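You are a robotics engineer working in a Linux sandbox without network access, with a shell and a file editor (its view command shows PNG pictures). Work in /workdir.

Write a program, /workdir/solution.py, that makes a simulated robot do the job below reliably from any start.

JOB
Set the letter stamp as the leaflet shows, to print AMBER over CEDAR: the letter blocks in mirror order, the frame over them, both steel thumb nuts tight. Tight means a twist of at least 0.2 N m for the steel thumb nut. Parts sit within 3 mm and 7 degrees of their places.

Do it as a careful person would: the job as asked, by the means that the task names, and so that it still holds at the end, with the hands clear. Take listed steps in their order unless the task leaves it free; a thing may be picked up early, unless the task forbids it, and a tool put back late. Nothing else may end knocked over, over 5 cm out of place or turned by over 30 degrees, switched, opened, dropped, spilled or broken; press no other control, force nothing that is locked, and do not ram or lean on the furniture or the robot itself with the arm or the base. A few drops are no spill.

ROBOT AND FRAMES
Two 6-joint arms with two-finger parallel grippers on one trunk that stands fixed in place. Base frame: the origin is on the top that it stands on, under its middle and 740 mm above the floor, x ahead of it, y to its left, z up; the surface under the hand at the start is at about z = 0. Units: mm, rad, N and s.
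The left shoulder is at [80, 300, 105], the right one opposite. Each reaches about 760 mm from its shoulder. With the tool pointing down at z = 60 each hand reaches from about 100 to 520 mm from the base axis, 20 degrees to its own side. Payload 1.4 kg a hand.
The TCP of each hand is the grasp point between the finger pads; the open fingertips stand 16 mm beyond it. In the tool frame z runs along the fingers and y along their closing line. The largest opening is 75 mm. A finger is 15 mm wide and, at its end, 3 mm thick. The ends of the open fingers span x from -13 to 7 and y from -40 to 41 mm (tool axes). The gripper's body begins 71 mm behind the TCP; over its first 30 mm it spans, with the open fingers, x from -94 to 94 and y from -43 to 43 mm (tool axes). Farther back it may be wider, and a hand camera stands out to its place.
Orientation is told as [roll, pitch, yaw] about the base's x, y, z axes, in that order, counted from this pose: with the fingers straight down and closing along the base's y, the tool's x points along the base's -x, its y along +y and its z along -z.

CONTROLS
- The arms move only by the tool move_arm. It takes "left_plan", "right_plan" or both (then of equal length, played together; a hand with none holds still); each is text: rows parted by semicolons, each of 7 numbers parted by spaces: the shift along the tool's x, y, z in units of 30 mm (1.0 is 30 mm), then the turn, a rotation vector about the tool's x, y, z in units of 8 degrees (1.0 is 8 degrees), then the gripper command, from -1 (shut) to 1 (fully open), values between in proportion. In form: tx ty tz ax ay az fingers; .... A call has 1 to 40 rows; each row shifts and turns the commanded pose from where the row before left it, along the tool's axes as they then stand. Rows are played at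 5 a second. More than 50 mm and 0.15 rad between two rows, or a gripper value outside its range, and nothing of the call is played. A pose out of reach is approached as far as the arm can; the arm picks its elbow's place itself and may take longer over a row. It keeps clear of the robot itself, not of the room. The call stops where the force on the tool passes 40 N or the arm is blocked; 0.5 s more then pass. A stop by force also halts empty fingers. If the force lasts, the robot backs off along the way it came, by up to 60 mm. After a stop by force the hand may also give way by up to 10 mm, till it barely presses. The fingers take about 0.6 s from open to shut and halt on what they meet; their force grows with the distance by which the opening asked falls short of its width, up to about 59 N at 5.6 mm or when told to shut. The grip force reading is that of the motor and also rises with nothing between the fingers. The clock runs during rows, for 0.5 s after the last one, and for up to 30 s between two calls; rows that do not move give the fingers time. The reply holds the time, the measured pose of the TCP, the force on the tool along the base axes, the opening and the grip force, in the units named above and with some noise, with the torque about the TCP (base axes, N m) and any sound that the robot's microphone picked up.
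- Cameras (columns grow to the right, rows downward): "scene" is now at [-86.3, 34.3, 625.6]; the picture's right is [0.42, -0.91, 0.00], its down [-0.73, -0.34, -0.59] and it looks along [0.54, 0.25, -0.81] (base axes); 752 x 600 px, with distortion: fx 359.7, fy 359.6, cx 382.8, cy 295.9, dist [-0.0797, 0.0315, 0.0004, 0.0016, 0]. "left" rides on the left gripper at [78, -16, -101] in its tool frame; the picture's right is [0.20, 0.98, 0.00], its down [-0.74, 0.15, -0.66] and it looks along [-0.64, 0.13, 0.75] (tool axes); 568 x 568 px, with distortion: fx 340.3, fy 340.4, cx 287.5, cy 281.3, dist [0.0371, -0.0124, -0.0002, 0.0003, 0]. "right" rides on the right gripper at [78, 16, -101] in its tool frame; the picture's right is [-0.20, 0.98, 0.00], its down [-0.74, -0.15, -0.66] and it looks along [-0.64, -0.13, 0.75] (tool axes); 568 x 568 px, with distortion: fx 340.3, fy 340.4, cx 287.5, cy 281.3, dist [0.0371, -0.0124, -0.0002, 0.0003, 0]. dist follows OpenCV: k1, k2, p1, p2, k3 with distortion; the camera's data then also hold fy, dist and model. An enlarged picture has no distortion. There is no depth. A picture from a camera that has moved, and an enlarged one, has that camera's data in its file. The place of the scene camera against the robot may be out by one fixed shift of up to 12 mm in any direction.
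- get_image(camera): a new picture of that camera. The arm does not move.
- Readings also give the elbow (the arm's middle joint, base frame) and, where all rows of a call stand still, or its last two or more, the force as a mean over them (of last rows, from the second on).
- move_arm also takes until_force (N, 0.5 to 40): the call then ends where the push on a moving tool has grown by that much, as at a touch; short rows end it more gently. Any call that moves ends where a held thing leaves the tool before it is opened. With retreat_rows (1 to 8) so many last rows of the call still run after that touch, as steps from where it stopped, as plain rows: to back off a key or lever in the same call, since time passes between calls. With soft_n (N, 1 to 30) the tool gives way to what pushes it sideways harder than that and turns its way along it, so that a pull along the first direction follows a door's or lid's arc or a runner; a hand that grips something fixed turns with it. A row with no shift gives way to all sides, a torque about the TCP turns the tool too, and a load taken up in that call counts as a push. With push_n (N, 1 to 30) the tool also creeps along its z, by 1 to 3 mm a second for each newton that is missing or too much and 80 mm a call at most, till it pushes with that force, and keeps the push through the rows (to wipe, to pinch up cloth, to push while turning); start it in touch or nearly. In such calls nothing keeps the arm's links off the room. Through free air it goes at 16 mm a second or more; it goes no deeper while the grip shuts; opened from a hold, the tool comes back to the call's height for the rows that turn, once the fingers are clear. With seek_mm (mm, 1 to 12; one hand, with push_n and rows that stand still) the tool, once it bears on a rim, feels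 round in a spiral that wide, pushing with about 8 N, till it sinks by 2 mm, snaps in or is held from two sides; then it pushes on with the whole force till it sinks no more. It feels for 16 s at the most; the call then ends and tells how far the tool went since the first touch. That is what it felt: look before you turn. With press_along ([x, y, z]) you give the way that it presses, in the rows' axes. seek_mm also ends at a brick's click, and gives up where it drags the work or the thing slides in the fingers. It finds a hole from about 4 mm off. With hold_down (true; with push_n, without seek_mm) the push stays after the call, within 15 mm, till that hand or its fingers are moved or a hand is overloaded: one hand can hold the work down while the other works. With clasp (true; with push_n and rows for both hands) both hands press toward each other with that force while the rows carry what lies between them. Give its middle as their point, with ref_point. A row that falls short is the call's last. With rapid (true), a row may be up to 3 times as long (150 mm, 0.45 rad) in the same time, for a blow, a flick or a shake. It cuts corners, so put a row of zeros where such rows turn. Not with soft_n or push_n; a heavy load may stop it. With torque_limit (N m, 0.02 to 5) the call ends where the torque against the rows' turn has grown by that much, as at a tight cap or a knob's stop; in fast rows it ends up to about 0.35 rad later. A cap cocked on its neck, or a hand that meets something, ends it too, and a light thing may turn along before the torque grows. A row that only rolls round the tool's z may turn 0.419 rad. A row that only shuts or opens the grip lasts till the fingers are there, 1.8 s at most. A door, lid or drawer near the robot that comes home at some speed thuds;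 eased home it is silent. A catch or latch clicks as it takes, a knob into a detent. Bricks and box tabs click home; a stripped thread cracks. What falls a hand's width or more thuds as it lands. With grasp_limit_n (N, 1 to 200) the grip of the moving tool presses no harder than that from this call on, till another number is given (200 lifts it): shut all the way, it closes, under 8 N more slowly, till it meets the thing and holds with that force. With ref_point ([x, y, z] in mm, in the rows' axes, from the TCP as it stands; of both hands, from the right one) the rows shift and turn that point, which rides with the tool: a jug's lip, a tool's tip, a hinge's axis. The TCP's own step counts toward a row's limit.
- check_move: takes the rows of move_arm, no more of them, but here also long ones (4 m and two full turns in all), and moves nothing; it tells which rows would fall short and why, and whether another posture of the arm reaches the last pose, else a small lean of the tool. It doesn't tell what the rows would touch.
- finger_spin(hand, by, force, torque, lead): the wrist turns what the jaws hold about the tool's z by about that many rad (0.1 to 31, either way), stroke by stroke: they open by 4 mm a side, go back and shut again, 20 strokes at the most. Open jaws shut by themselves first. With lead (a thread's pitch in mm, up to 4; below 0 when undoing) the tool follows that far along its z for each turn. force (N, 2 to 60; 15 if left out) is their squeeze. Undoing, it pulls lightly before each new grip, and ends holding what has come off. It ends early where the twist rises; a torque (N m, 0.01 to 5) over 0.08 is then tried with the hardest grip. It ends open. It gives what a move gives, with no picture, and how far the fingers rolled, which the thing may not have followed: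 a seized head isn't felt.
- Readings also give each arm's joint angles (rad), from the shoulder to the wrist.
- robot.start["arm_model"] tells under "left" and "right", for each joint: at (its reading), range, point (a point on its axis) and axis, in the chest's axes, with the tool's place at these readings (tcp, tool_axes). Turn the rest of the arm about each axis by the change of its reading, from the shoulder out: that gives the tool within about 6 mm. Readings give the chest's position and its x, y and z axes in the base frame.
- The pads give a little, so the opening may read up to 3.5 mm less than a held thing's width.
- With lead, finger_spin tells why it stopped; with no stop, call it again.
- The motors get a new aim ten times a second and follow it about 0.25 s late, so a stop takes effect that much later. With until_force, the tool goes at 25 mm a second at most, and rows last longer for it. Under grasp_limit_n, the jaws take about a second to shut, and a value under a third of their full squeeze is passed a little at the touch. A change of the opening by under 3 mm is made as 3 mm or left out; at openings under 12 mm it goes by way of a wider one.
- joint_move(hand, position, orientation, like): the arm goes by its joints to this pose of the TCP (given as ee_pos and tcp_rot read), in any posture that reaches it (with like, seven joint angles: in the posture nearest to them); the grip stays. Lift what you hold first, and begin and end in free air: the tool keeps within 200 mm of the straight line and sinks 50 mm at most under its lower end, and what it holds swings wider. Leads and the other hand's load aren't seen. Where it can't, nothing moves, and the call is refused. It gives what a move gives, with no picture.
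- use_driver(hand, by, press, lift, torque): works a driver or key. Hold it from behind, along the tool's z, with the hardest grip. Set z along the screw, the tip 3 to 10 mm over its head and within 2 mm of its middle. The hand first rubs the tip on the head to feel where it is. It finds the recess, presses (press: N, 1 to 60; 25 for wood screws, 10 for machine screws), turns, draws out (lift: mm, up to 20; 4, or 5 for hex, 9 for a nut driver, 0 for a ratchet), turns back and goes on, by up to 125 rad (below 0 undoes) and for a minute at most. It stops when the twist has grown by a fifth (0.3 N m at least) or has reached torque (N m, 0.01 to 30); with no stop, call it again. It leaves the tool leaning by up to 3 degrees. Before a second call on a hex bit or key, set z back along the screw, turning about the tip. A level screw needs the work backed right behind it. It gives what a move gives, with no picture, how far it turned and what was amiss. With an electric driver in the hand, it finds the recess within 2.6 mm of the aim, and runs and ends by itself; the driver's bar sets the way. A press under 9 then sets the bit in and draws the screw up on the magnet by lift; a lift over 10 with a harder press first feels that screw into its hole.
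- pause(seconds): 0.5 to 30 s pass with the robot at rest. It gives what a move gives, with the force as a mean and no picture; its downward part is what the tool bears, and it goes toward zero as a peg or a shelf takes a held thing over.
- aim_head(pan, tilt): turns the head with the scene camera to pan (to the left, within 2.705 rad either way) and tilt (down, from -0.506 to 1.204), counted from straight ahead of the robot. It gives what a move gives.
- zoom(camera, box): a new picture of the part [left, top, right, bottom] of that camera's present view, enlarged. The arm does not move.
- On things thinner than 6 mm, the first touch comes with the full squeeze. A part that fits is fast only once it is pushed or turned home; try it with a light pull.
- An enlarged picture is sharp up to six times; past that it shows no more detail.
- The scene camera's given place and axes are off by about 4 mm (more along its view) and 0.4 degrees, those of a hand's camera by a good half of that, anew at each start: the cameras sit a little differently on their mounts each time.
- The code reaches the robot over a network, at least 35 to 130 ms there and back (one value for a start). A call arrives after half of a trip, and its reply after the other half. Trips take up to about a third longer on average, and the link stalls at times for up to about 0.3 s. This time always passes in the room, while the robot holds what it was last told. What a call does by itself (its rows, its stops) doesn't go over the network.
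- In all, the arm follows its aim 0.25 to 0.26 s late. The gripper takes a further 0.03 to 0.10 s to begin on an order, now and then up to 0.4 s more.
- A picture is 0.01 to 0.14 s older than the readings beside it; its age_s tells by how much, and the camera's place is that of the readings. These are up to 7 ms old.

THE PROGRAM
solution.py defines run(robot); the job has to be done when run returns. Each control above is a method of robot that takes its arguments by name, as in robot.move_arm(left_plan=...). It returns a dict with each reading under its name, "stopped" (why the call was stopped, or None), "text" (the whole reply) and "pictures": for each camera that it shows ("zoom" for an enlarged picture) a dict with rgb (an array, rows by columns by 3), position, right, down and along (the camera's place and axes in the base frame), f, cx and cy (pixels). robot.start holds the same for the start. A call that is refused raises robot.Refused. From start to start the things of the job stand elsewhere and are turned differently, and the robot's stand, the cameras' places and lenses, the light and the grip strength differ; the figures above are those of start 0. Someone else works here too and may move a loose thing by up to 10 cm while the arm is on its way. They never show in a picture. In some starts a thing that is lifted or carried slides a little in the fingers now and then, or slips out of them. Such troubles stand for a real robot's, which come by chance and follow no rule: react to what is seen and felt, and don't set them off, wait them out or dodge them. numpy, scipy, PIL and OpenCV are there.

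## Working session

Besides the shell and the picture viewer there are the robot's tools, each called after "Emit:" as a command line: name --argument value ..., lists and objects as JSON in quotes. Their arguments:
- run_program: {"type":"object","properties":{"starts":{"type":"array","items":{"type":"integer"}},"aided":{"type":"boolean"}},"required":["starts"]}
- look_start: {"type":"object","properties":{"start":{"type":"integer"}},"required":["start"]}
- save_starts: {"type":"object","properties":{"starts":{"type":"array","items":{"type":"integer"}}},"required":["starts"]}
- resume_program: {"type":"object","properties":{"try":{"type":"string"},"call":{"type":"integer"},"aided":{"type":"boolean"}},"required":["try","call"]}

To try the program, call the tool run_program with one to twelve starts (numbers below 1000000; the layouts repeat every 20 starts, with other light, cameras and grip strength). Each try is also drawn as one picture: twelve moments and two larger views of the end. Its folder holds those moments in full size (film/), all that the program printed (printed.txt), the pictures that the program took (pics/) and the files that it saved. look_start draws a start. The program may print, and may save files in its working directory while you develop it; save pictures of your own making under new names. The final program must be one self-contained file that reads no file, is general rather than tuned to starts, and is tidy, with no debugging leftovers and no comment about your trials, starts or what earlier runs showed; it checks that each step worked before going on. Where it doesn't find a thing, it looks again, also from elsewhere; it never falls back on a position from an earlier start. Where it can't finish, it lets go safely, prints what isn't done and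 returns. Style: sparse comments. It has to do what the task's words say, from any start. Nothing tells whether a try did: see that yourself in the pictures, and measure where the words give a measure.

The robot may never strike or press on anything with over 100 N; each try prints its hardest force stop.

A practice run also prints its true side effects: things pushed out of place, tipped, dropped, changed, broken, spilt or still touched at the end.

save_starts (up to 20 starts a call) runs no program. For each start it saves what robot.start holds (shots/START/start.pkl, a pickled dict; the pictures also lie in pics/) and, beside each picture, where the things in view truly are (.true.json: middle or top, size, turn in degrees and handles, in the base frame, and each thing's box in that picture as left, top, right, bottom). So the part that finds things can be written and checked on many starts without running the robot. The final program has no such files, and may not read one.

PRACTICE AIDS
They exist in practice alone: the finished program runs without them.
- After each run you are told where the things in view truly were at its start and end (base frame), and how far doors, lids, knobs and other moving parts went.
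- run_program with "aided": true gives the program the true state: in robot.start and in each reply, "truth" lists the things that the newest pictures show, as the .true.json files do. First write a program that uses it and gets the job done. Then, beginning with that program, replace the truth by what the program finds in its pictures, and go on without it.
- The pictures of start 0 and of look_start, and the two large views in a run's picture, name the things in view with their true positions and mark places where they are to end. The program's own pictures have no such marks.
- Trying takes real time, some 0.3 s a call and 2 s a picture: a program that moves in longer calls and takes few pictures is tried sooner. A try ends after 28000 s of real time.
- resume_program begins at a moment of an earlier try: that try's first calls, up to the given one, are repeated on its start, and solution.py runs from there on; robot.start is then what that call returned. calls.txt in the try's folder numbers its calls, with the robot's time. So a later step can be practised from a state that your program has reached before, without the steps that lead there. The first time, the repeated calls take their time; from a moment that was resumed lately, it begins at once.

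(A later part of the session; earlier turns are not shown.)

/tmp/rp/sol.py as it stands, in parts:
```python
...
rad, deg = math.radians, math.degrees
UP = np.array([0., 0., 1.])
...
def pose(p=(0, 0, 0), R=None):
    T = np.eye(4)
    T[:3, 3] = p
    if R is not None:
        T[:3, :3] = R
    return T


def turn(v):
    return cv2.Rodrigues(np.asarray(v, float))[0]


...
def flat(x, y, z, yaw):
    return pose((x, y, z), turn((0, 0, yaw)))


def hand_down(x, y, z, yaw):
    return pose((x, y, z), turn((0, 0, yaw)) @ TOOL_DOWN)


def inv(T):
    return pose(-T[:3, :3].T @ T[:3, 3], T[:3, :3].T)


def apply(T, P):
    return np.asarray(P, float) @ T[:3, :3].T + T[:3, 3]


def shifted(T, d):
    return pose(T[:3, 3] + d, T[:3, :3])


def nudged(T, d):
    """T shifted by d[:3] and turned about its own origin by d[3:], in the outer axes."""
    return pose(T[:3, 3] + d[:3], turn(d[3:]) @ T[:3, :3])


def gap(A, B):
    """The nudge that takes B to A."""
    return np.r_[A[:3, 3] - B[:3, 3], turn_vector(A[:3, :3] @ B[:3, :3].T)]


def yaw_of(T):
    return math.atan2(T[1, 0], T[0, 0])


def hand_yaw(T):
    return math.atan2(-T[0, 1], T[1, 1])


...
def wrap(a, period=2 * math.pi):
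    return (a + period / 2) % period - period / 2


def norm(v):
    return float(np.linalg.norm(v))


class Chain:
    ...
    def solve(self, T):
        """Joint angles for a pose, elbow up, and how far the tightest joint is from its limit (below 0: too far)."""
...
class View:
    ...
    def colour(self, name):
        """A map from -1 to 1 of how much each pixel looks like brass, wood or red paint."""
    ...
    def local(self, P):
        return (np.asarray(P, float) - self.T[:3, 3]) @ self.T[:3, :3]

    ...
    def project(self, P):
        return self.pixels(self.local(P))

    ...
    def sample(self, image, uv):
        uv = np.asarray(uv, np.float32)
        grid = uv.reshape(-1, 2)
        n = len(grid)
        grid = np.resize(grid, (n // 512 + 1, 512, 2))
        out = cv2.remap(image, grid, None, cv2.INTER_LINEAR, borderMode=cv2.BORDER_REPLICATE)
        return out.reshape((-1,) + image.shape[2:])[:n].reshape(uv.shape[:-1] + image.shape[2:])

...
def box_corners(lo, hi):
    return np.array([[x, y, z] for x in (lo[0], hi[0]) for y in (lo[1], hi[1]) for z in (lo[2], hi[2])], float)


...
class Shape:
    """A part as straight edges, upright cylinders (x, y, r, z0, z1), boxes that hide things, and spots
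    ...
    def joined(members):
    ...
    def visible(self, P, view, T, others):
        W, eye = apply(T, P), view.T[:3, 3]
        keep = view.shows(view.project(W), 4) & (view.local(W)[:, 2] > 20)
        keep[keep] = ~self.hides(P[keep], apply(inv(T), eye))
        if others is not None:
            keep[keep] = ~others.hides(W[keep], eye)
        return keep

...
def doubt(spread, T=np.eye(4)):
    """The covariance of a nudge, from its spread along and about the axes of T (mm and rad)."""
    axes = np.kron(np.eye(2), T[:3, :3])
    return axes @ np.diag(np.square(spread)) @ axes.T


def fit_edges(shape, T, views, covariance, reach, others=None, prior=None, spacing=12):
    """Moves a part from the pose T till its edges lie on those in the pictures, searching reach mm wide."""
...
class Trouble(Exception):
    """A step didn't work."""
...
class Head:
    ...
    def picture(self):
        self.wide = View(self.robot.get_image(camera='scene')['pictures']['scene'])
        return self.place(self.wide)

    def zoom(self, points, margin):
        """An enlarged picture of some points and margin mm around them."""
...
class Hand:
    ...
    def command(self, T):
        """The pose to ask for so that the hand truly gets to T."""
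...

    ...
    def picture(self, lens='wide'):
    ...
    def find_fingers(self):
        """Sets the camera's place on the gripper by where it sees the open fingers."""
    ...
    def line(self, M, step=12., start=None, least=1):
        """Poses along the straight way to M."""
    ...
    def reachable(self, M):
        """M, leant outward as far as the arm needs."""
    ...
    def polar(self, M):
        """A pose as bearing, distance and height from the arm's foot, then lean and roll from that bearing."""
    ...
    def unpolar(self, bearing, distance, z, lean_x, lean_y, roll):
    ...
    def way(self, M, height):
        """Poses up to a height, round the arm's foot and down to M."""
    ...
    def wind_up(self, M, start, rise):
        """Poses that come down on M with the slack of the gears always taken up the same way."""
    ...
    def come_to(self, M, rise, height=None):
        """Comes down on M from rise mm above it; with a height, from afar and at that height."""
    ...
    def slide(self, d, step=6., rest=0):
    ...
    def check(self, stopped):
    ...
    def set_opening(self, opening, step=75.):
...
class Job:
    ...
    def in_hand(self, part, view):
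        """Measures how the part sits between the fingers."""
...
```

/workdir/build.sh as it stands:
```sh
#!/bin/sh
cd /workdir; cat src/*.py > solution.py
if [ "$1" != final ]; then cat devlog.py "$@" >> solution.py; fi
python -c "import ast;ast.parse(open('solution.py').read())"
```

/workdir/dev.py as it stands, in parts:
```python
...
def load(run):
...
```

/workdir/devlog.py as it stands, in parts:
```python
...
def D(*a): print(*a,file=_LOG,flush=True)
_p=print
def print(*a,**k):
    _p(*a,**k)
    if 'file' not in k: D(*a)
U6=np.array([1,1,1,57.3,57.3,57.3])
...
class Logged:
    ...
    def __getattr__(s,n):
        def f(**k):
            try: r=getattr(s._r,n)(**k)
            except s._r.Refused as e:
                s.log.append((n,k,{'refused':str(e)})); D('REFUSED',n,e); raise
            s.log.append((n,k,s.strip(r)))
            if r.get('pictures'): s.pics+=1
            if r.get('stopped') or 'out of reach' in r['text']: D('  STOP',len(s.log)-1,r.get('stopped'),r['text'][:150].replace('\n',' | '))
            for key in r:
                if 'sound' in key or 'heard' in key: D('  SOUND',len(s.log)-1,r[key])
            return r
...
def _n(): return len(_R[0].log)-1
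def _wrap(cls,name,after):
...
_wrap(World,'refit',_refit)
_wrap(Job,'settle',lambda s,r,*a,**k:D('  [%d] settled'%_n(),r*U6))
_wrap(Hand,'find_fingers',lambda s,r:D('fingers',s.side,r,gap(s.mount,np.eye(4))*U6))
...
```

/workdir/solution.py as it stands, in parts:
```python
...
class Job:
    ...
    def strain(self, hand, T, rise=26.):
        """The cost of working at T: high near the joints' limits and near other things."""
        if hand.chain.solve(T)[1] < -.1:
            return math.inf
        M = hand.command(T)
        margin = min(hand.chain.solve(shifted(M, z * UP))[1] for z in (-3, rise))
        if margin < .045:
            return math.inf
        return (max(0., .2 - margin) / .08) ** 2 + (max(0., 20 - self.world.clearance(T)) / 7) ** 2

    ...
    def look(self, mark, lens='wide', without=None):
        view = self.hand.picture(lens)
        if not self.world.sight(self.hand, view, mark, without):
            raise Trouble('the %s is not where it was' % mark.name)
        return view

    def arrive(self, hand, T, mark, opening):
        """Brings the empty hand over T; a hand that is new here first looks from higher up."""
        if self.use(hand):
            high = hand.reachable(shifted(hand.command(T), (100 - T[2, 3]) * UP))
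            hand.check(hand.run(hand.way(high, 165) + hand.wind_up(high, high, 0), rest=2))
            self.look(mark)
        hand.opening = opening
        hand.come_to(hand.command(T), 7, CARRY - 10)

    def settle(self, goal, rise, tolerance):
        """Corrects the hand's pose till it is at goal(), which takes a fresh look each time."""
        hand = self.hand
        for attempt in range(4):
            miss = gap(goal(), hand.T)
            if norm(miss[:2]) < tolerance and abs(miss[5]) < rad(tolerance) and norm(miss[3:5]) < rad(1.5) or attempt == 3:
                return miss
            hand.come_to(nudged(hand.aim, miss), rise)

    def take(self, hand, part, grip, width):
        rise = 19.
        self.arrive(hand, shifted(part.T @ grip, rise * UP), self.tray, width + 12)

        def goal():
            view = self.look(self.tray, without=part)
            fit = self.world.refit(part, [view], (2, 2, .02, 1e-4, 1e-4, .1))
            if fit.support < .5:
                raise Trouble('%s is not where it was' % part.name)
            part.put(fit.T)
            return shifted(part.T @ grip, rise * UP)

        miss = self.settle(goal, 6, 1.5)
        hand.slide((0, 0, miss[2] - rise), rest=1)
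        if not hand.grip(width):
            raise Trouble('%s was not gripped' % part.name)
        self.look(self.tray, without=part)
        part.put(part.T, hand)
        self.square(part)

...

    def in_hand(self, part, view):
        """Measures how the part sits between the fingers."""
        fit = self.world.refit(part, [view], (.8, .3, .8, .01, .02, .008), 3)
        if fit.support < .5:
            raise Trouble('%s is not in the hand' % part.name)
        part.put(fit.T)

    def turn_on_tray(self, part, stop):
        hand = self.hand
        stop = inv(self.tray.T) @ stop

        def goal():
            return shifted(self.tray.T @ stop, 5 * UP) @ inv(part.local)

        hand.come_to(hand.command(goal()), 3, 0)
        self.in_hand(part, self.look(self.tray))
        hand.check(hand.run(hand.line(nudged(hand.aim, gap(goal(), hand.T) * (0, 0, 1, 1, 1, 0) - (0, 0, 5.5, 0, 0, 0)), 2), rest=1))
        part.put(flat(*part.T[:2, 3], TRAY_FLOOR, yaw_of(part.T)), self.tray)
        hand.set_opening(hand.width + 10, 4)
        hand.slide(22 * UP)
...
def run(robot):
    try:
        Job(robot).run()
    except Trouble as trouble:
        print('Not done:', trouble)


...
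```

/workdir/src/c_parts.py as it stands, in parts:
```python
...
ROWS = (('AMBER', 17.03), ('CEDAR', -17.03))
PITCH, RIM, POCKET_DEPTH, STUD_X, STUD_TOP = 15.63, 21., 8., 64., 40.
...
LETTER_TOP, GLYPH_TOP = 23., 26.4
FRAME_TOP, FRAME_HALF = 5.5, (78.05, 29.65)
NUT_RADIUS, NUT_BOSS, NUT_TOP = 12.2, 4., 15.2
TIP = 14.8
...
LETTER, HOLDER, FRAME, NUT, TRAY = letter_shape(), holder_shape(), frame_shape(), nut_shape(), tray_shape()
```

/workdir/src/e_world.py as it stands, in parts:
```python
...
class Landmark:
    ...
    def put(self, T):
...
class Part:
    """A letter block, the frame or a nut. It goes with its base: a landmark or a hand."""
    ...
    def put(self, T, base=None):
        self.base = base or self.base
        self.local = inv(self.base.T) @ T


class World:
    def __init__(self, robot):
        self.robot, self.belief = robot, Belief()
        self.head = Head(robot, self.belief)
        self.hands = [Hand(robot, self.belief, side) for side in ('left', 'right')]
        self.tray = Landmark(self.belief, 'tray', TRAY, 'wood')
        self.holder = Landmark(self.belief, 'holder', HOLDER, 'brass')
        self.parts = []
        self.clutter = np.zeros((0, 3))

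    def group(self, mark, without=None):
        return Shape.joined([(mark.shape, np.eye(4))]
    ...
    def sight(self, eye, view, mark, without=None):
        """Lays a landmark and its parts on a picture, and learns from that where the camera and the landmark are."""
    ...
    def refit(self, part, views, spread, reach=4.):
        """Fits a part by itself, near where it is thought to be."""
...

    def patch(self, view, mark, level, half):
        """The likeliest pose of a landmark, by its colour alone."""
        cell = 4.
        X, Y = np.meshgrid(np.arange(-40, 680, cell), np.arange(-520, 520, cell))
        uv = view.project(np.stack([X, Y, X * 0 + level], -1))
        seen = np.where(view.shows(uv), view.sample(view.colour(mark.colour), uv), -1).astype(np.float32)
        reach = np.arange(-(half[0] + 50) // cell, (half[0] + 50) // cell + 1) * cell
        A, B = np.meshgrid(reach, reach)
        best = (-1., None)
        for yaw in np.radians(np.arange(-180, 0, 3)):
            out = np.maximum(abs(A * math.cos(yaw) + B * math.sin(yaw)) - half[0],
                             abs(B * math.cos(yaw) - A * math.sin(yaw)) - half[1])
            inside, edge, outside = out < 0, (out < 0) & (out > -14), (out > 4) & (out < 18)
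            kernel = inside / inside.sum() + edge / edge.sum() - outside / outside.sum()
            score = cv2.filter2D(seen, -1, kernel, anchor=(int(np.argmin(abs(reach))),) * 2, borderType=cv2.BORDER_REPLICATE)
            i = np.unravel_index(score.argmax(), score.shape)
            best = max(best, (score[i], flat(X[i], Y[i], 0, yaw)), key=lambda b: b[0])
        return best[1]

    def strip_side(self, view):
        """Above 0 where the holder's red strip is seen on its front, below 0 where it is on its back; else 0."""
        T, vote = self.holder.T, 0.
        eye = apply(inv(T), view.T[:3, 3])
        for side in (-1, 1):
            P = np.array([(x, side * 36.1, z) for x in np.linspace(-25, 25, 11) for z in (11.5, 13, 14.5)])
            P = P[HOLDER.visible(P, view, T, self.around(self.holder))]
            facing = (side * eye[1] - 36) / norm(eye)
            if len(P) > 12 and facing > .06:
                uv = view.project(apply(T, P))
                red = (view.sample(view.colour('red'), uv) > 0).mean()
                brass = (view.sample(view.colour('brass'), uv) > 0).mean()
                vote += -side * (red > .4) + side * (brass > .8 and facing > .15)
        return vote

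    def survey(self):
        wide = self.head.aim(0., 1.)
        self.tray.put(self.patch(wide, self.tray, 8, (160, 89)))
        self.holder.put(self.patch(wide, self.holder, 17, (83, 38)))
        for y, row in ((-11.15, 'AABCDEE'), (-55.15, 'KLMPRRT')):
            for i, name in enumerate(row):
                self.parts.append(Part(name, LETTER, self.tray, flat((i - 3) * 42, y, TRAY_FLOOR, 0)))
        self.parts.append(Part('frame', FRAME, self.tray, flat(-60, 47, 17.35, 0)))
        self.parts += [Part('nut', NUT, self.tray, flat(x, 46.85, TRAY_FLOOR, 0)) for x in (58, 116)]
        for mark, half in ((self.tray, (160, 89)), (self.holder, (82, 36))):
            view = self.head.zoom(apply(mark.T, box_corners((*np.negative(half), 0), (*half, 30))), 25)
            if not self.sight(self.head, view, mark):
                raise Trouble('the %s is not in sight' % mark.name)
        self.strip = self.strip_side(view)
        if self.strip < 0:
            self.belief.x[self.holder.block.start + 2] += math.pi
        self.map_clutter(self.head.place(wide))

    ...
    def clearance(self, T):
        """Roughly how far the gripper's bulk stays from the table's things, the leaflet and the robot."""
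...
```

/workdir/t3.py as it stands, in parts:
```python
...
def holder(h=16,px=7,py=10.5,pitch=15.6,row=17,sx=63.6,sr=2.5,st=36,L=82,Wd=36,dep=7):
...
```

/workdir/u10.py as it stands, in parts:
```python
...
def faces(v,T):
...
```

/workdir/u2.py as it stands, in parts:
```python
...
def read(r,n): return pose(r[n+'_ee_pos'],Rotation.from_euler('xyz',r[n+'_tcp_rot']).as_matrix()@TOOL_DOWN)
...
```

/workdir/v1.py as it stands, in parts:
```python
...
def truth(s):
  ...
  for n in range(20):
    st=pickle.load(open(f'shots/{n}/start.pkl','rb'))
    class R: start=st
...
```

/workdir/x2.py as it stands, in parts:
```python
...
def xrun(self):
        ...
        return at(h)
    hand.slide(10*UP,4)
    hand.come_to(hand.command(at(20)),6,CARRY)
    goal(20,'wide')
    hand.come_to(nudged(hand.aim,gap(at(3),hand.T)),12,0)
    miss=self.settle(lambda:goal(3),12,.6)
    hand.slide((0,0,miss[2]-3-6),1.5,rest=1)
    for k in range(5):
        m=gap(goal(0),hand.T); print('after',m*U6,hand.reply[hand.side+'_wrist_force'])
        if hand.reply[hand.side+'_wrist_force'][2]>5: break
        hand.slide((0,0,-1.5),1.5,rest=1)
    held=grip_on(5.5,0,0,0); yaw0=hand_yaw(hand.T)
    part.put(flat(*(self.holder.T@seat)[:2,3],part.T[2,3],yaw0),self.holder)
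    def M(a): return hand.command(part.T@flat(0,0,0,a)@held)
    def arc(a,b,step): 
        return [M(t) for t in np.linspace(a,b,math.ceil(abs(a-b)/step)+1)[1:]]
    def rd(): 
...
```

```bash
cd /workdir && cat > src/f_job.py <<'E'


# ---------------------------------------------------------------- grips and routes

CLEAR = 52.
LEANS = (0, -7, 7, -14, 14, -21, 21)


class Grip:
    """A way to hold a part: the tool's pose in the part's axes, with the fingertips at a height."""

    def __init__(self, width, height, yaw, lean, offset=.8):
        self.width, self.cost = width, (lean / 12) ** 2
        self.T = hand_down(0, 0, height, rad(yaw)) @ pose(R=turn((0, rad(lean), 0))) @ pose((offset, 0, -TIP))


def letter_grips(yaws=(0, 90, 180, 270), neighbours=()):
    """The fingers have to pass the letter's neighbours on the sides given."""
    profile = np.concatenate([np.linspace((7.3, 0, TIP), (7.9, 0, -14), 30),
                              np.linspace((-5.7, 0, TIP), (-26.5, 0, -14), 30)])
    grips = []
    for yaw, lean, offset in itertools.product(yaws, LEANS, (1.2, 3.5, -.5) if neighbours else (1.2,)):
        grip = Grip(13 if yaw % 180 else 15, LETTER_TOP - 9.5, yaw, lean, offset)
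        grip.cost += abs(offset - 1.2) / 8
        P = apply(grip.T, profile)
        for side in neighbours:
            reach = (side * P[P[:, 2] < LETTER_TOP - 2.5, 0]).max()
            grip.cost += 2 * max(0., reach - (PITCH - 7.3)) ** 2 + 2 * (side * grip.T[0, 0] > 0)
        grips.append(grip)
    return grips


FRAME_GRIPS = [Grip(2 * FRAME_HALF[1], 6.5 * abs(math.sin(rad(lean))) - 4.5, yaw, lean)
               for yaw in (0, 180) for lean in range(-24, 25, 4)]
NUT_GRIPS = [Grip(25.4, NUT_BOSS + 1.5, yaw, lean) for yaw in range(0, 360, 30) for lean in LEANS]


class Leg:
    """One carry: which hand takes the part how, and where to."""

    def __init__(self, cost=math.inf, hand=None, grip=None, goal=None, last=True):
        self.cost, self.hand, self.grip, self.goal, self.last = cost, hand, grip, goal, last


class Planner:
    def __init__(self, world):
        self.world = world

    def strain(self, hand, T, rise=26.):
        """The cost of working at T: high near the joints' limits and near other things."""
        if hand.chain.solve(T)[1] < -.1:
            return math.inf
        M = hand.command(T)
        margin = min(hand.chain.solve(shifted(M, z * UP))[1] for z in (-3, rise))
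        if margin < .045:
            return math.inf
        return (max(0., .2 - margin) / .08) ** 2 + (max(0., 20 - self.world.clearance(T)) / 7) ** 2

    def leg(self, start, goals, grips, busy, limit=math.inf):
        best = Leg(limit)
        for hand, grip in itertools.product(self.world.hands, sorted(grips, key=lambda g: g.cost)):
            cost = grip.cost + 3. * (busy not in (None, hand))
            cost += self.strain(hand, start @ grip.T) if cost < best.cost else 0
            for goal in goals:
                total = cost + .3 * norm(gap(goal, start)[3:])
                total += self.strain(hand, goal @ grip.T) if total < best.cost else 0
                if total < best.cost:
                    best = Leg(total, hand, grip, goal)
        return best

    def route(self, part, goals, grips, any_grips, busy):
        """The next leg towards one of the goals; it may be to a stop where the part is gripped anew."""
        best = self.leg(part.T, goals, grips, busy)
        for angle in (-90, 90, -120, 120, -60, 60, -150, 150) if best.cost > 10 and part.shape is LETTER else ():
            stop = part.T @ flat(0, 0, 0, rad(angle))
            first = self.leg(part.T, [stop], any_grips, busy, best.cost - 9)
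            if first.hand:
                second = self.leg(stop, goals, grips, first.hand, best.cost - 9 - first.cost)
                if second.hand:
                    best = Leg(first.cost + 9 + second.cost, first.hand, first.grip, stop, False)
        return best

    def stroke(self, nut, busy):
        """The hand that can turn a nut best, and the yaws between which it can."""
        best = (0., None, 0., 0.)
        for hand in self.world.hands:
            yaws, run = hand.polar(nut)[0] + np.radians(np.arange(-105, 106, 5)), []
            for yaw in yaws:
                run = run + [yaw] if self.strain(hand, flat(*nut[:3, 3], yaw) @ NUT_GRIPS[0].T, 14) < 4 else []
                if run:
                    merit = min(run[-1] - run[0], 3.) + .5 * (hand is busy)
                    best = max(best, (merit, hand, run[-1], max(run[0], run[-1] - 3.3)), key=lambda b: b[0])
        return best[1:]


# ---------------------------------------------------------------- the job

class Job:
    def __init__(self, robot):
        self.robot, self.world = robot, World(robot)
        self.planner = Planner(self.world)
        self.holder, self.tray = self.world.holder, self.world.tray
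        self.hand = None

    def park(self, hand):
        outward = math.copysign(1, hand.chain.point[0, 1])
        hand.check(hand.run(hand.way(hand.reachable(hand.unpolar(outward * rad(15), 200, 165, 0, -.1, 0)), 165)))

    def use(self, hand):
        if self.hand not in (None, hand):
            self.park(self.hand)
        fresh, self.hand = self.hand is not hand, hand
        return fresh

    def look(self, mark, lens='wide', without=None):
        view = self.hand.picture(lens)
        if not self.world.sight(self.hand, view, mark, without):
            raise Trouble('the %s is not where it was' % mark.name)
        return view

    def orient_holder(self):
        """Looks at the holder's sides with a hand's camera till the red strip has shown which is its front."""
        world, options = self.world, []
        for hand, side, swing in itertools.product(world.hands, (-1, 1), (0, -.5, .5)):
            T = self.holder.T @ hand_down(0, side * 45, 95, swing - side * math.pi / 2)
            options.append((self.planner.strain(hand, T, 0) + abs(swing), len(options), hand, T))
        for cost, _, hand, T in sorted(options)[:4]:
            if world.oriented or cost == math.inf:
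                break
            self.use(hand)
            hand.check(hand.run(hand.way(hand.command(T), 150), rest=2))
            world.orient(self.look(self.holder))
        if not world.oriented:
            raise Trouble("the holder's red strip is not in sight")

    def arrive(self, hand, T, mark, opening):
        """Brings the empty hand over T; a hand that is new here first looks from higher up."""
        if self.use(hand):
            high = hand.reachable(shifted(hand.command(T), (100 - T[2, 3]) * UP))
            hand.check(hand.run(hand.way(high, 165) + hand.wind_up(high, high, 0), rest=2))
            self.look(mark)
        hand.opening = opening
        hand.come_to(hand.command(T), 7, CLEAR + 22)

    def settle(self, goal, rise, tolerance):
        """Corrects the hand's pose till it is at goal(), which takes a fresh look each time."""
        hand = self.hand
        for attempt in range(5):
            miss = gap(goal(), hand.T)
            if norm(miss[:2]) < tolerance and abs(miss[5]) < rad(tolerance) and norm(miss[3:5]) < rad(1.5) or attempt == 4:
                return miss
            hand.come_to(nudged(hand.aim, miss * (.65 if attempt and norm(miss[:2]) < 1.5 else 1)), rise)

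    def take(self, hand, part, grip):
        rise, mark = 19., part.base
        self.arrive(hand, shifted(part.T @ grip.T, rise * UP), mark, min(75, grip.width + 12))

        def goal():
            view = self.look(mark, without=part)
            fit = self.world.refit(part, [view], (2, 2, .02, 1e-4, 1e-4, 1e-4 if part.shape is NUT else .1))
            if fit.support < .6:
                raise Trouble('%s is not where it was' % part.name)
            part.put(fit.T)
            return shifted(part.T @ grip.T, rise * UP)

        miss = self.settle(goal, 6, 1.5)
        hand.slide((0, 0, miss[2] - rise), rest=1)
        if not hand.grip(grip.width):
            raise Trouble('%s was not gripped' % part.name)
        self.look(mark, without=part)
        part.put(part.T, hand)
        part.square()
        part.gripped = part.local

    def lift_over(self, part, T):
        """Carries the held part to the pose T, clear of what stands on the way."""
        hand = self.hand
        hand.slide(10 * UP, 4)
        hand.come_to(hand.command(T @ inv(part.local)), 6, CLEAR + 4 + norm(part.local[:3, 3]))

    def set_down(self, part, stop):
        hand = self.hand
        stop = inv(self.tray.T) @ stop

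        def goal():
            return shifted(self.tray.T @ stop, 5 * UP) @ inv(part.local)

        hand.come_to(hand.command(goal()), 3, 0 if norm(gap(goal(), hand.T)[:2]) < 15 else CLEAR + 30)
        self.look(self.tray)
        self.world.in_hand(part, hand.picture('close'))
        hand.check(hand.run(hand.line(nudged(hand.aim, gap(goal(), hand.T) * (0, 0, 1, 1, 1, 0) - (0, 0, 5.5, 0, 0, 0)), 2), rest=1))
        part.put(flat(*part.T[:2, 3], stop[2, 3], yaw_of(part.T)), self.tray)
        hand.set_opening(min(75, hand.width + 10), 4)
        hand.slide(22 * UP)

    def fetch(self, parts, seats, grips, any_grips):
        """Takes one of the parts in a grip that suits one of the seats on the holder; gives that part and seat."""
        for _ in range(4):
            goals = [self.holder.T @ seat for seat in seats]
            leg, part = min(((self.planner.route(p, goals, grips, any_grips, self.hand), p) for p in parts),
                            key=lambda c: c[0].cost)
            if not leg.hand:
                break
            seat = inv(self.holder.T) @ leg.goal
            print(part.name, round(leg.cost, 1), leg.hand.side, leg.last)
            part.home = part.local
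            self.take(leg.hand, part, leg.grip)
            if leg.last:
                return part, seat
            self.set_down(part, leg.goal)
        raise Trouble('%s cannot be brought to the holder' % parts[0].name)

    def insert(self, part, entry, sink, tolerance, play):
        """Lowers the held part from the pose entry, where it first meets the holder, till it is seen to be in.
        Gives False if it has slid by more than play in the fingers."""
        hand, lens = self.hand, 'wide' if part.shape is FRAME else 'close'
        rise = 20 if part.shape is LETTER else 12

        def goal(height, lens=lens):
            view = hand.picture(lens)
            self.world.in_hand(part, view)
            if not self.world.sight(hand, view, self.holder):
                raise Trouble('the holder is not where it was')
            return shifted(self.holder.T @ entry, height * UP) @ inv(part.local)

        self.lift_over(part, shifted(self.holder.T @ entry, 23 * UP))
        self.look(self.holder)
        hand.come_to(nudged(hand.aim, gap(goal(4), hand.T)), rise, 0)
        for attempt in range(6):
            if part.slid() > play:
                return False
            miss = self.settle(lambda: goal(3), rise, tolerance)
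            if part.slid() > play:
                return False
            hover = hand.aim
            hand.slide((0, 0, miss[2] - 3 - sink), 1.5, rest=1)
            after = gap(goal(0), hand.T)
            R = self.holder.T[:3, :3].T
            print('   try', attempt, R @ miss[:3], miss[3:] * 57, '->', R @ after[:3], after[3:] * 57, hand.reply[hand.side + '_wrist_force'])
            if after[2] > 2.5:
                return True
            hand.come_to(nudged(hover, after * (1, 1, 0, 0, 0, 0) + miss * (0, 0, 1, 1, 1, 1)), rise, 0)
        return False

    def mount(self, parts, seats, grips, any_grips, lead, sink, tolerance, play):
        """Brings one of the parts to a seat and sets it in by sink mm of the lead mm that it has to go."""
        for _ in range(5):
            part, seat = self.fetch(parts, seats, grips, any_grips)
            if self.insert(part, shifted(seat, lead * UP), sink, tolerance, play):
                return part, seat
            print('   put back', part.slid())
            self.set_down(part, self.tray.T @ part.home)
        raise Trouble('%s does not go into its place' % part.name)

    def leave(self, part, seat, opening, lens):
        """Lets go of a part in its seat and measures how it sits there."""
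        self.hand.set_opening(opening, 4)
        self.hand.slide(24 * UP, 5, rest=2)
        part.base, part.local = self.holder, seat
        view = self.look(self.holder, lens, without=part)
        fit = self.world.refit(part, [view], (.5, .5, 3, .02, .02, 1e-4 if part.shape is NUT else .03))
        print(part.name, 'set', gap(fit.T, part.T) * (1, 1, 1, 57, 57, 57), round(fit.support, 2))

    def spare(self, name):
        return [p for p in self.world.parts if p.name == name and not p.done]

    def set_row(self, word, y):
        pockets = [(name, flat((i - 2) * PITCH, y, RIM - POCKET_DEPTH, 0)) for i, name in enumerate(word[::-1])]
        middle = [self.holder.T @ pockets[2][1]]
        side = min((-1, 1), key=lambda s: self.planner.route(self.spare(word[2])[0], middle, letter_grips((0, 180), (s,)),
                                                             letter_grips(), self.hand).cost)
        for i, (name, pocket) in enumerate(pockets[::-side]):
            grips = letter_grips((0, 180), (side,) if i else ())
            part, seat = self.mount(self.spare(name), [pocket], grips, letter_grips(), POCKET_DEPTH, 5.5, .6, 2.5)
            self.leave(part, seat, 21, 'close')
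            part.done = True

    def set_frame(self):
        seats = [flat(0, 0, RIM, yaw) for yaw in (0, math.pi)]
        part, seat = self.mount(self.spare('frame'), seats, FRAME_GRIPS, FRAME_GRIPS, STUD_TOP - RIM, 8, .7, 30)
        hand = self.hand
        tips = apply(hand.T, box_corners((-5.7, -30, TIP), (7.3, 30, TIP)))[:, 2].min()
        hand.slide((0, 0, RIM + 1.5 - min(tips, part.T[2, 3])), 1.5, rest=1)
        self.leave(part, seat, 70, 'wide')
        part.done = True

    def set_nut(self, x):
        seats = [flat(x, 0, STUD_TOP - NUT_LEAD, yaw) for yaw in np.radians(np.arange(0, 360, 30))]
        part, seat = self.mount(self.spare('nut'), seats, NUT_GRIPS, NUT_GRIPS, NUT_LEAD, NUT_LEAD, .7, 6)
        self.leave(part, seat, 34, 'close')
        self.tighten(part)
        part.done = True

    def tighten(self, nut):
        """Runs a nut down stroke by stroke, then turns it slowly till the wrist feels it tight."""
        hand, first, last = self.planner.stroke(nut.T, self.hand)
        if not hand or first - last < .9:
            raise Trouble('no hand has room to turn the nut')
        print('stroke', hand.side, deg(first), deg(last))
        grip, first = Grip(25.4, NUT_BOSS + 1.5, 0, 0, 0), first - .2

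        def at(yaw, rise=0.):
            return shifted(flat(*nut.T[:3, 3], yaw), rise * UP) @ grip.T

        def arc(start, end, step=.14):
            return [hand.command(at(a)) for a in np.linspace(start, end, math.ceil(abs(end - start) / step) + 2)[1:]]

        def look(rise=0.):
            view = self.look(self.holder, 'close', nut)
            fit = self.world.refit(nut, [view], (.1, .1, 1, .005, .005, 1e-4), 3)
            if fit.support < .5:
                raise Trouble('the nut is not on its stud')
            nut.local[2, 3] = fit.T[2, 3]
            return at(first, rise)

        def regrip():
            hand.set_opening(34)
            yaw = first + wrap(hand_yaw(hand.T) - first + 2) - 2
            hand.check(hand.run(arc(yaw, first + .2) + arc(first + .2, first), rest=1))
            for _ in range(3):
                miss = gap(look(), hand.T)
                if norm(miss[:2]) < 2.2 and abs(miss[2]) < 2:
                    break
                hand.check(hand.run(hand.line(nudged(hand.aim, miss), 2), rest=1))
            if not hand.grip(grip.width):
                raise Trouble('the nut was not gripped')

        self.arrive(hand, at(first, 18), self.holder, 34)
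        miss = self.settle(lambda: look(18), 6, 1.5)
        hand.slide((0, 0, miss[2] - 18))
        free, turned = [.05], 0.
        while turned < 75:
            regrip()
            stopped = hand.run(arc(first, last), rest=1, torque_limit=.25)
            twist = hand.reply[hand.side + '_torque'][2]
            turned += first - last
            print('  ', stopped, round(nut.T[2, 3], 2), hand.reply[hand.side + '_wrist_force'], twist, hand.width)
            if not stopped and twist < np.median(free) + .15:
                free.append(twist)
            elif nut.T[2, 3] < RIM + FRAME_TOP + 2:
                regrip()
                twists = [0.]
                for M in arc(first, first - .7, .05):
                    hand.check(hand.run([M], rest=2))
                    twists.append(hand.reply[hand.side + '_torque'][2] - np.median(free))
                    if min(twists[-2:]) > .36:
                        break
                print('   twists', np.array(twists))
                if np.minimum(twists[1:], twists[:-1]).max() > .26:
                    hand.set_opening(34, 4)
                    hand.slide(24 * UP, 5)
                    return
        raise Trouble('the nut does not get tight')

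    def run(self):
        for hand in self.world.hands:
            self.park(hand)
            hand.find_fingers()
        self.world.survey()
        self.orient_holder()
        for word, y in ROWS:
            self.set_row(word, y)
        self.set_frame()
        for x in (-STUD_X, STUD_X):
            self.set_nut(x)
        self.park(self.hand)


def run(robot):
    job = Job(robot)
    try:
        job.run()
    except Trouble as trouble:
        print('Not done:', trouble)
        job.hand.picture()
        job.hand.run(job.hand.line(shifted(job.hand.aim, 30 * UP)))
        job.park(job.hand)
        job.world.head.picture()
        job.world.head.zoom(apply(job.tray.T, box_corners((-160, -89, 0), (160, 89, 30))), 25)
        job.world.head.zoom(apply(job.holder.T, box_corners((-82, -36, 0), (82, 36, 30))), 70)
E
python - <<'E'
s=open('src/e_world.py').read()
s=s.replace('''        self.local = inv(self.base.T) @ T
''','''        self.local = inv(self.base.T) @ T

    def square(self):
        """The pads have centred the part between them and turned it to their faces."""
        R = self.local[:3, :3]
        if self.shape is NUT:
            face = np.cross(R[:, 2], np.cross((0, 1, 0), R[:, 2]))
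        else:
            face = R[:, np.argmax(abs(R[1]))]
        self.local = pose(self.local[:3, 3] * (1, 0, 1), turn(np.cross(face, (0, np.sign(face[1]), 0))) @ R)

    def slid(self):
        return norm(gap(self.local, self.gripped)[:3])
''')
s=s.replace('''    def patch(self, view''','''    def in_hand(self, part, view):
        """Measures how a held part sits between the fingers; it may have slid along the pads."""
        tool, T = part.base.T, part.T
        spacing = max(6., view.f[0] / 65)
        lean = .04 if part.shape is FRAME else .015
        fit = fit_edges(part.shape, T, [view], doubt((.8, .3, .8, .01, lean, .008), tool), 2.5, spacing=spacing)
        if fit.support < .78:
            for x, z, angle in itertools.product((-6, -3, 0, 3, 6), (-4, 0, 4), (-.2, 0, .2)):
                U = tool @ pose((x, 0, z + 10), turn((0, angle, 0))) @ pose((0, 0, -10)) @ part.local
                other = fit_edges(part.shape, U, [view], doubt((3, .2, 3, .008, 3 * lean, .008), tool), 2.5, spacing=spacing)
                other.support -= .1 + .4 * abs(angle) + .005 * math.hypot(x, z)
                if other.count > 10 and other.support > fit.support:
                    fit = other
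        if fit.support < .5:
            raise Trouble('%s is not in the hand' % part.name)
        part.put(fit.T)
        return fit

    def patch(self, view''')
s=s.replace('''        self.strip = self.strip_side(view)
        if self.strip < 0:
            self.belief.x[self.holder.block.start + 2] += math.pi
''','''        self.orient(view)
''')
a=s.index("    def strip_side"); b=s.index("    def survey")
s=s[:a]+'''    def orient(self, view):
        """Turns the holder's axes so that its red strip is in front, if the picture shows a long side well."""
        T = self.holder.T
        eye = apply(inv(T), view.T[:3, 3])
        side = math.copysign(1, eye[1])
        P = np.array([(x, side * 36.1, z) for x in np.linspace(-25, 25, 11) for z in (11.5, 13, 14.5)])
        P = P[HOLDER.visible(P, view, T, Shape.joined([(p.shape, p.T) for p in self.parts + [self.tray]]))]
        facing = (abs(eye[1]) - 36) / norm(eye)
        if len(P) > 12 and facing > .1:
            uv = view.project(apply(T, P))
            red, brass = ((view.sample(view.colour(name), uv) > 0).mean() for name in ('red', 'brass'))
            self.oriented = red > .5 or (brass > .8 and facing > .25)
            if self.oriented and (side > 0) == (red > .5):
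                self.belief.x[self.holder.block.start + 2] += math.pi

'''+s[b:]
s=s.replace("        self.parts = []\n","        self.parts, self.oriented = [], False\n")
open('src/e_world.py','w').write(s)
s=open('src/c_parts.py').read()
s=s.replace("NUT_RADIUS, NUT_BOSS, NUT_TOP = 12.2, 4., 15.2","NUT_RADIUS, NUT_BOSS, NUT_TOP, NUT_LEAD = 12.2, 4., 15.2, 6.7")
open('src/c_parts.py','w').write(s)
s=open('devlog.py').read()
s=s.replace("_wrap(Job,'settle'","""def _inh(self,r,part,view):
    D('  [%d] in_hand'%_n(),part.name,gap(part.local,part.gripped)*U6,round(r.support,2),r.count)
_wrap(World,'in_hand',_inh)
_wrap(World,'orient',lambda s,r,v:D('  [%d] orient'%_n(),s.oriented,deg(yaw_of(s.holder.T))))
_wrap(Job,'settle'""")
s=s.replace("if 'sound' in key or 'heard' in key:","if not key.startswith(('left','right','chest','head','text','pictures','stopped','clock','taken')):")
s=s.replace("def print(*a,**k):\n    _p(*a,**k)\n","def print(*a,**k):\n    if not str(a[0]).startswith('  ') and not (len(a)>1 and (a[1]=='set' or isinstance(a[1],float))): _p(*a,**k)\n")
open('devlog.py','w').write(s)
E
./build.sh && cat > v3.py <<'E'
from v1 import *
import time
for n in range(20):
    st=pickle.load(open(f'shots/{n}/start.pkl','rb'))
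    class R: start=st
    w=World(R); th=truth(n); P=Planner(w)
    H=[t for t in th if 'holder' in t['name']][0]; w.holder.put(flat(*H['centre'][:2],0,rad(H['yaw'])))
    F=[t for t in th if 'frame' in t['name']][0]; w.tray.put(flat(*F['centre'][:2],0,rad(F['yaw']))@flat(60,-47,0,0))
    w.clutter=np.array([(t['centre'][0]+25*math.cos(a),t['centre'][1]+25*math.sin(a),105) for t in th if 'pipe' in t['name'] for a in np.arange(0,6.3,.4)]).reshape(-1,3)
    t0=time.time()
    l=P.route(Part('frame',FRAME,w.tray,flat(-60,47,17.35,0)),[w.holder.T@flat(0,0,RIM,y) for y in (0,math.pi)],FRAME_GRIPS,FRAME_GRIPS,None)
    out=f"{n} frame {l.cost:.1f} {l.hand and l.hand.side}"
    for nx in (58,116):
      for x in (-64,64):
        l=P.route(Part('nut',NUT,w.tray,flat(nx,47,6,0)),[w.holder.T@flat(x,0,33,y) for y in np.radians(np.arange(0,360,30))],NUT_GRIPS,NUT_GRIPS,None)
        out+=f" | {l.cost:.1f} {l.hand and l.hand.side[0]}"
    for x in (-64,64):
        h,a,b=P.stroke(w.holder.T@flat(x,0,33,0),None); out+=f"  S {h and h.side[0]} {deg(a-b):.0f}"
    print(out,round(time.time()-t0,1))
E
python v3.py
```

```text
0 frame 0.0 left | 1.5 l | 1.4 r | 5.6 r | 0.4 r  S l 175  S l 175 1.5
1 frame 1.8 right | 0.0 r | 0.0 r | 0.6 r | 0.7 r  S l 175  S l 175 1.1
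2 frame 1.8 left | 0.2 r | 1.7 r | 0.0 r | 1.7 r  S l 175  S l 175 1.4
3 frame 0.0 left | 0.4 l | 0.4 l | 0.3 r | 0.5 r  S l 175  S l 175 1.5
4 frame 0.3 left | 0.0 r | 0.0 r | 0.0 r | 0.0 r  S l 175  S l 95 1.0
5 frame 0.3 left | 0.4 r | 0.4 r | 0.0 r | 0.0 r  S l 175  S r 75 1.2
6 frame 0.2 left | 0.0 l | 0.0 l | 0.0 l | 0.0 l  S l 175  S r 175 0.9
7 frame 0.6 left | 0.5 r | 0.5 r | 1.6 r | 1.6 r  S l 175  S l 175 1.3
8 frame 0.0 left | 0.0 l | 0.0 l | 0.4 l | 0.4 l  S l 175  S l 60 0.9
9 frame 0.0 left | 0.0 l | 0.0 l | 0.2 l | 0.2 l  S l 175  S l 175 0.9
10 frame 0.8 left | 0.4 r | 0.4 r | 0.9 r | 0.8 r  S l 95  S l 175 0.9
11 frame 1.1 right | 1.3 r | 0.1 r | 1.8 r | 0.5 r  S l 175  S l 175 1.2
12 frame 0.3 left | 3.0 l | 3.0 l | 1.0 r | 1.0 r  S l 175  S r 175 1.2
13 frame 0.5 left | 0.4 r | 0.4 r | 0.0 r | 0.3 r  S l 175  S l 175 1.0
14 frame 0.3 left | 1.4 l | 1.4 l | 0.4 r | 0.4 r  S l 175  S l 175 1.2
15 frame 0.1 left | 1.4 l | 1.4 l | 0.4 r | 0.4 r  S l 175  S l 175 1.2
16 frame 0.5 left | 1.4 r | 1.4 r | 3.3 r | 3.0 r  S l 175  S l 175 0.9
17 frame 0.3 right | 0.0 r | 0.2 r | 0.0 r | 0.2 r  S r 175  S l 90 0.8
18 frame 1.9 left | 0.1 r | 0.4 r | 0.1 r | 0.2 r  S l 175  S l 175 1.1
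19 frame 0.3 left | 0.3 r | 0.5 l | 1.2 r | 2.9 r  S r 80  S l 65 1.3
```

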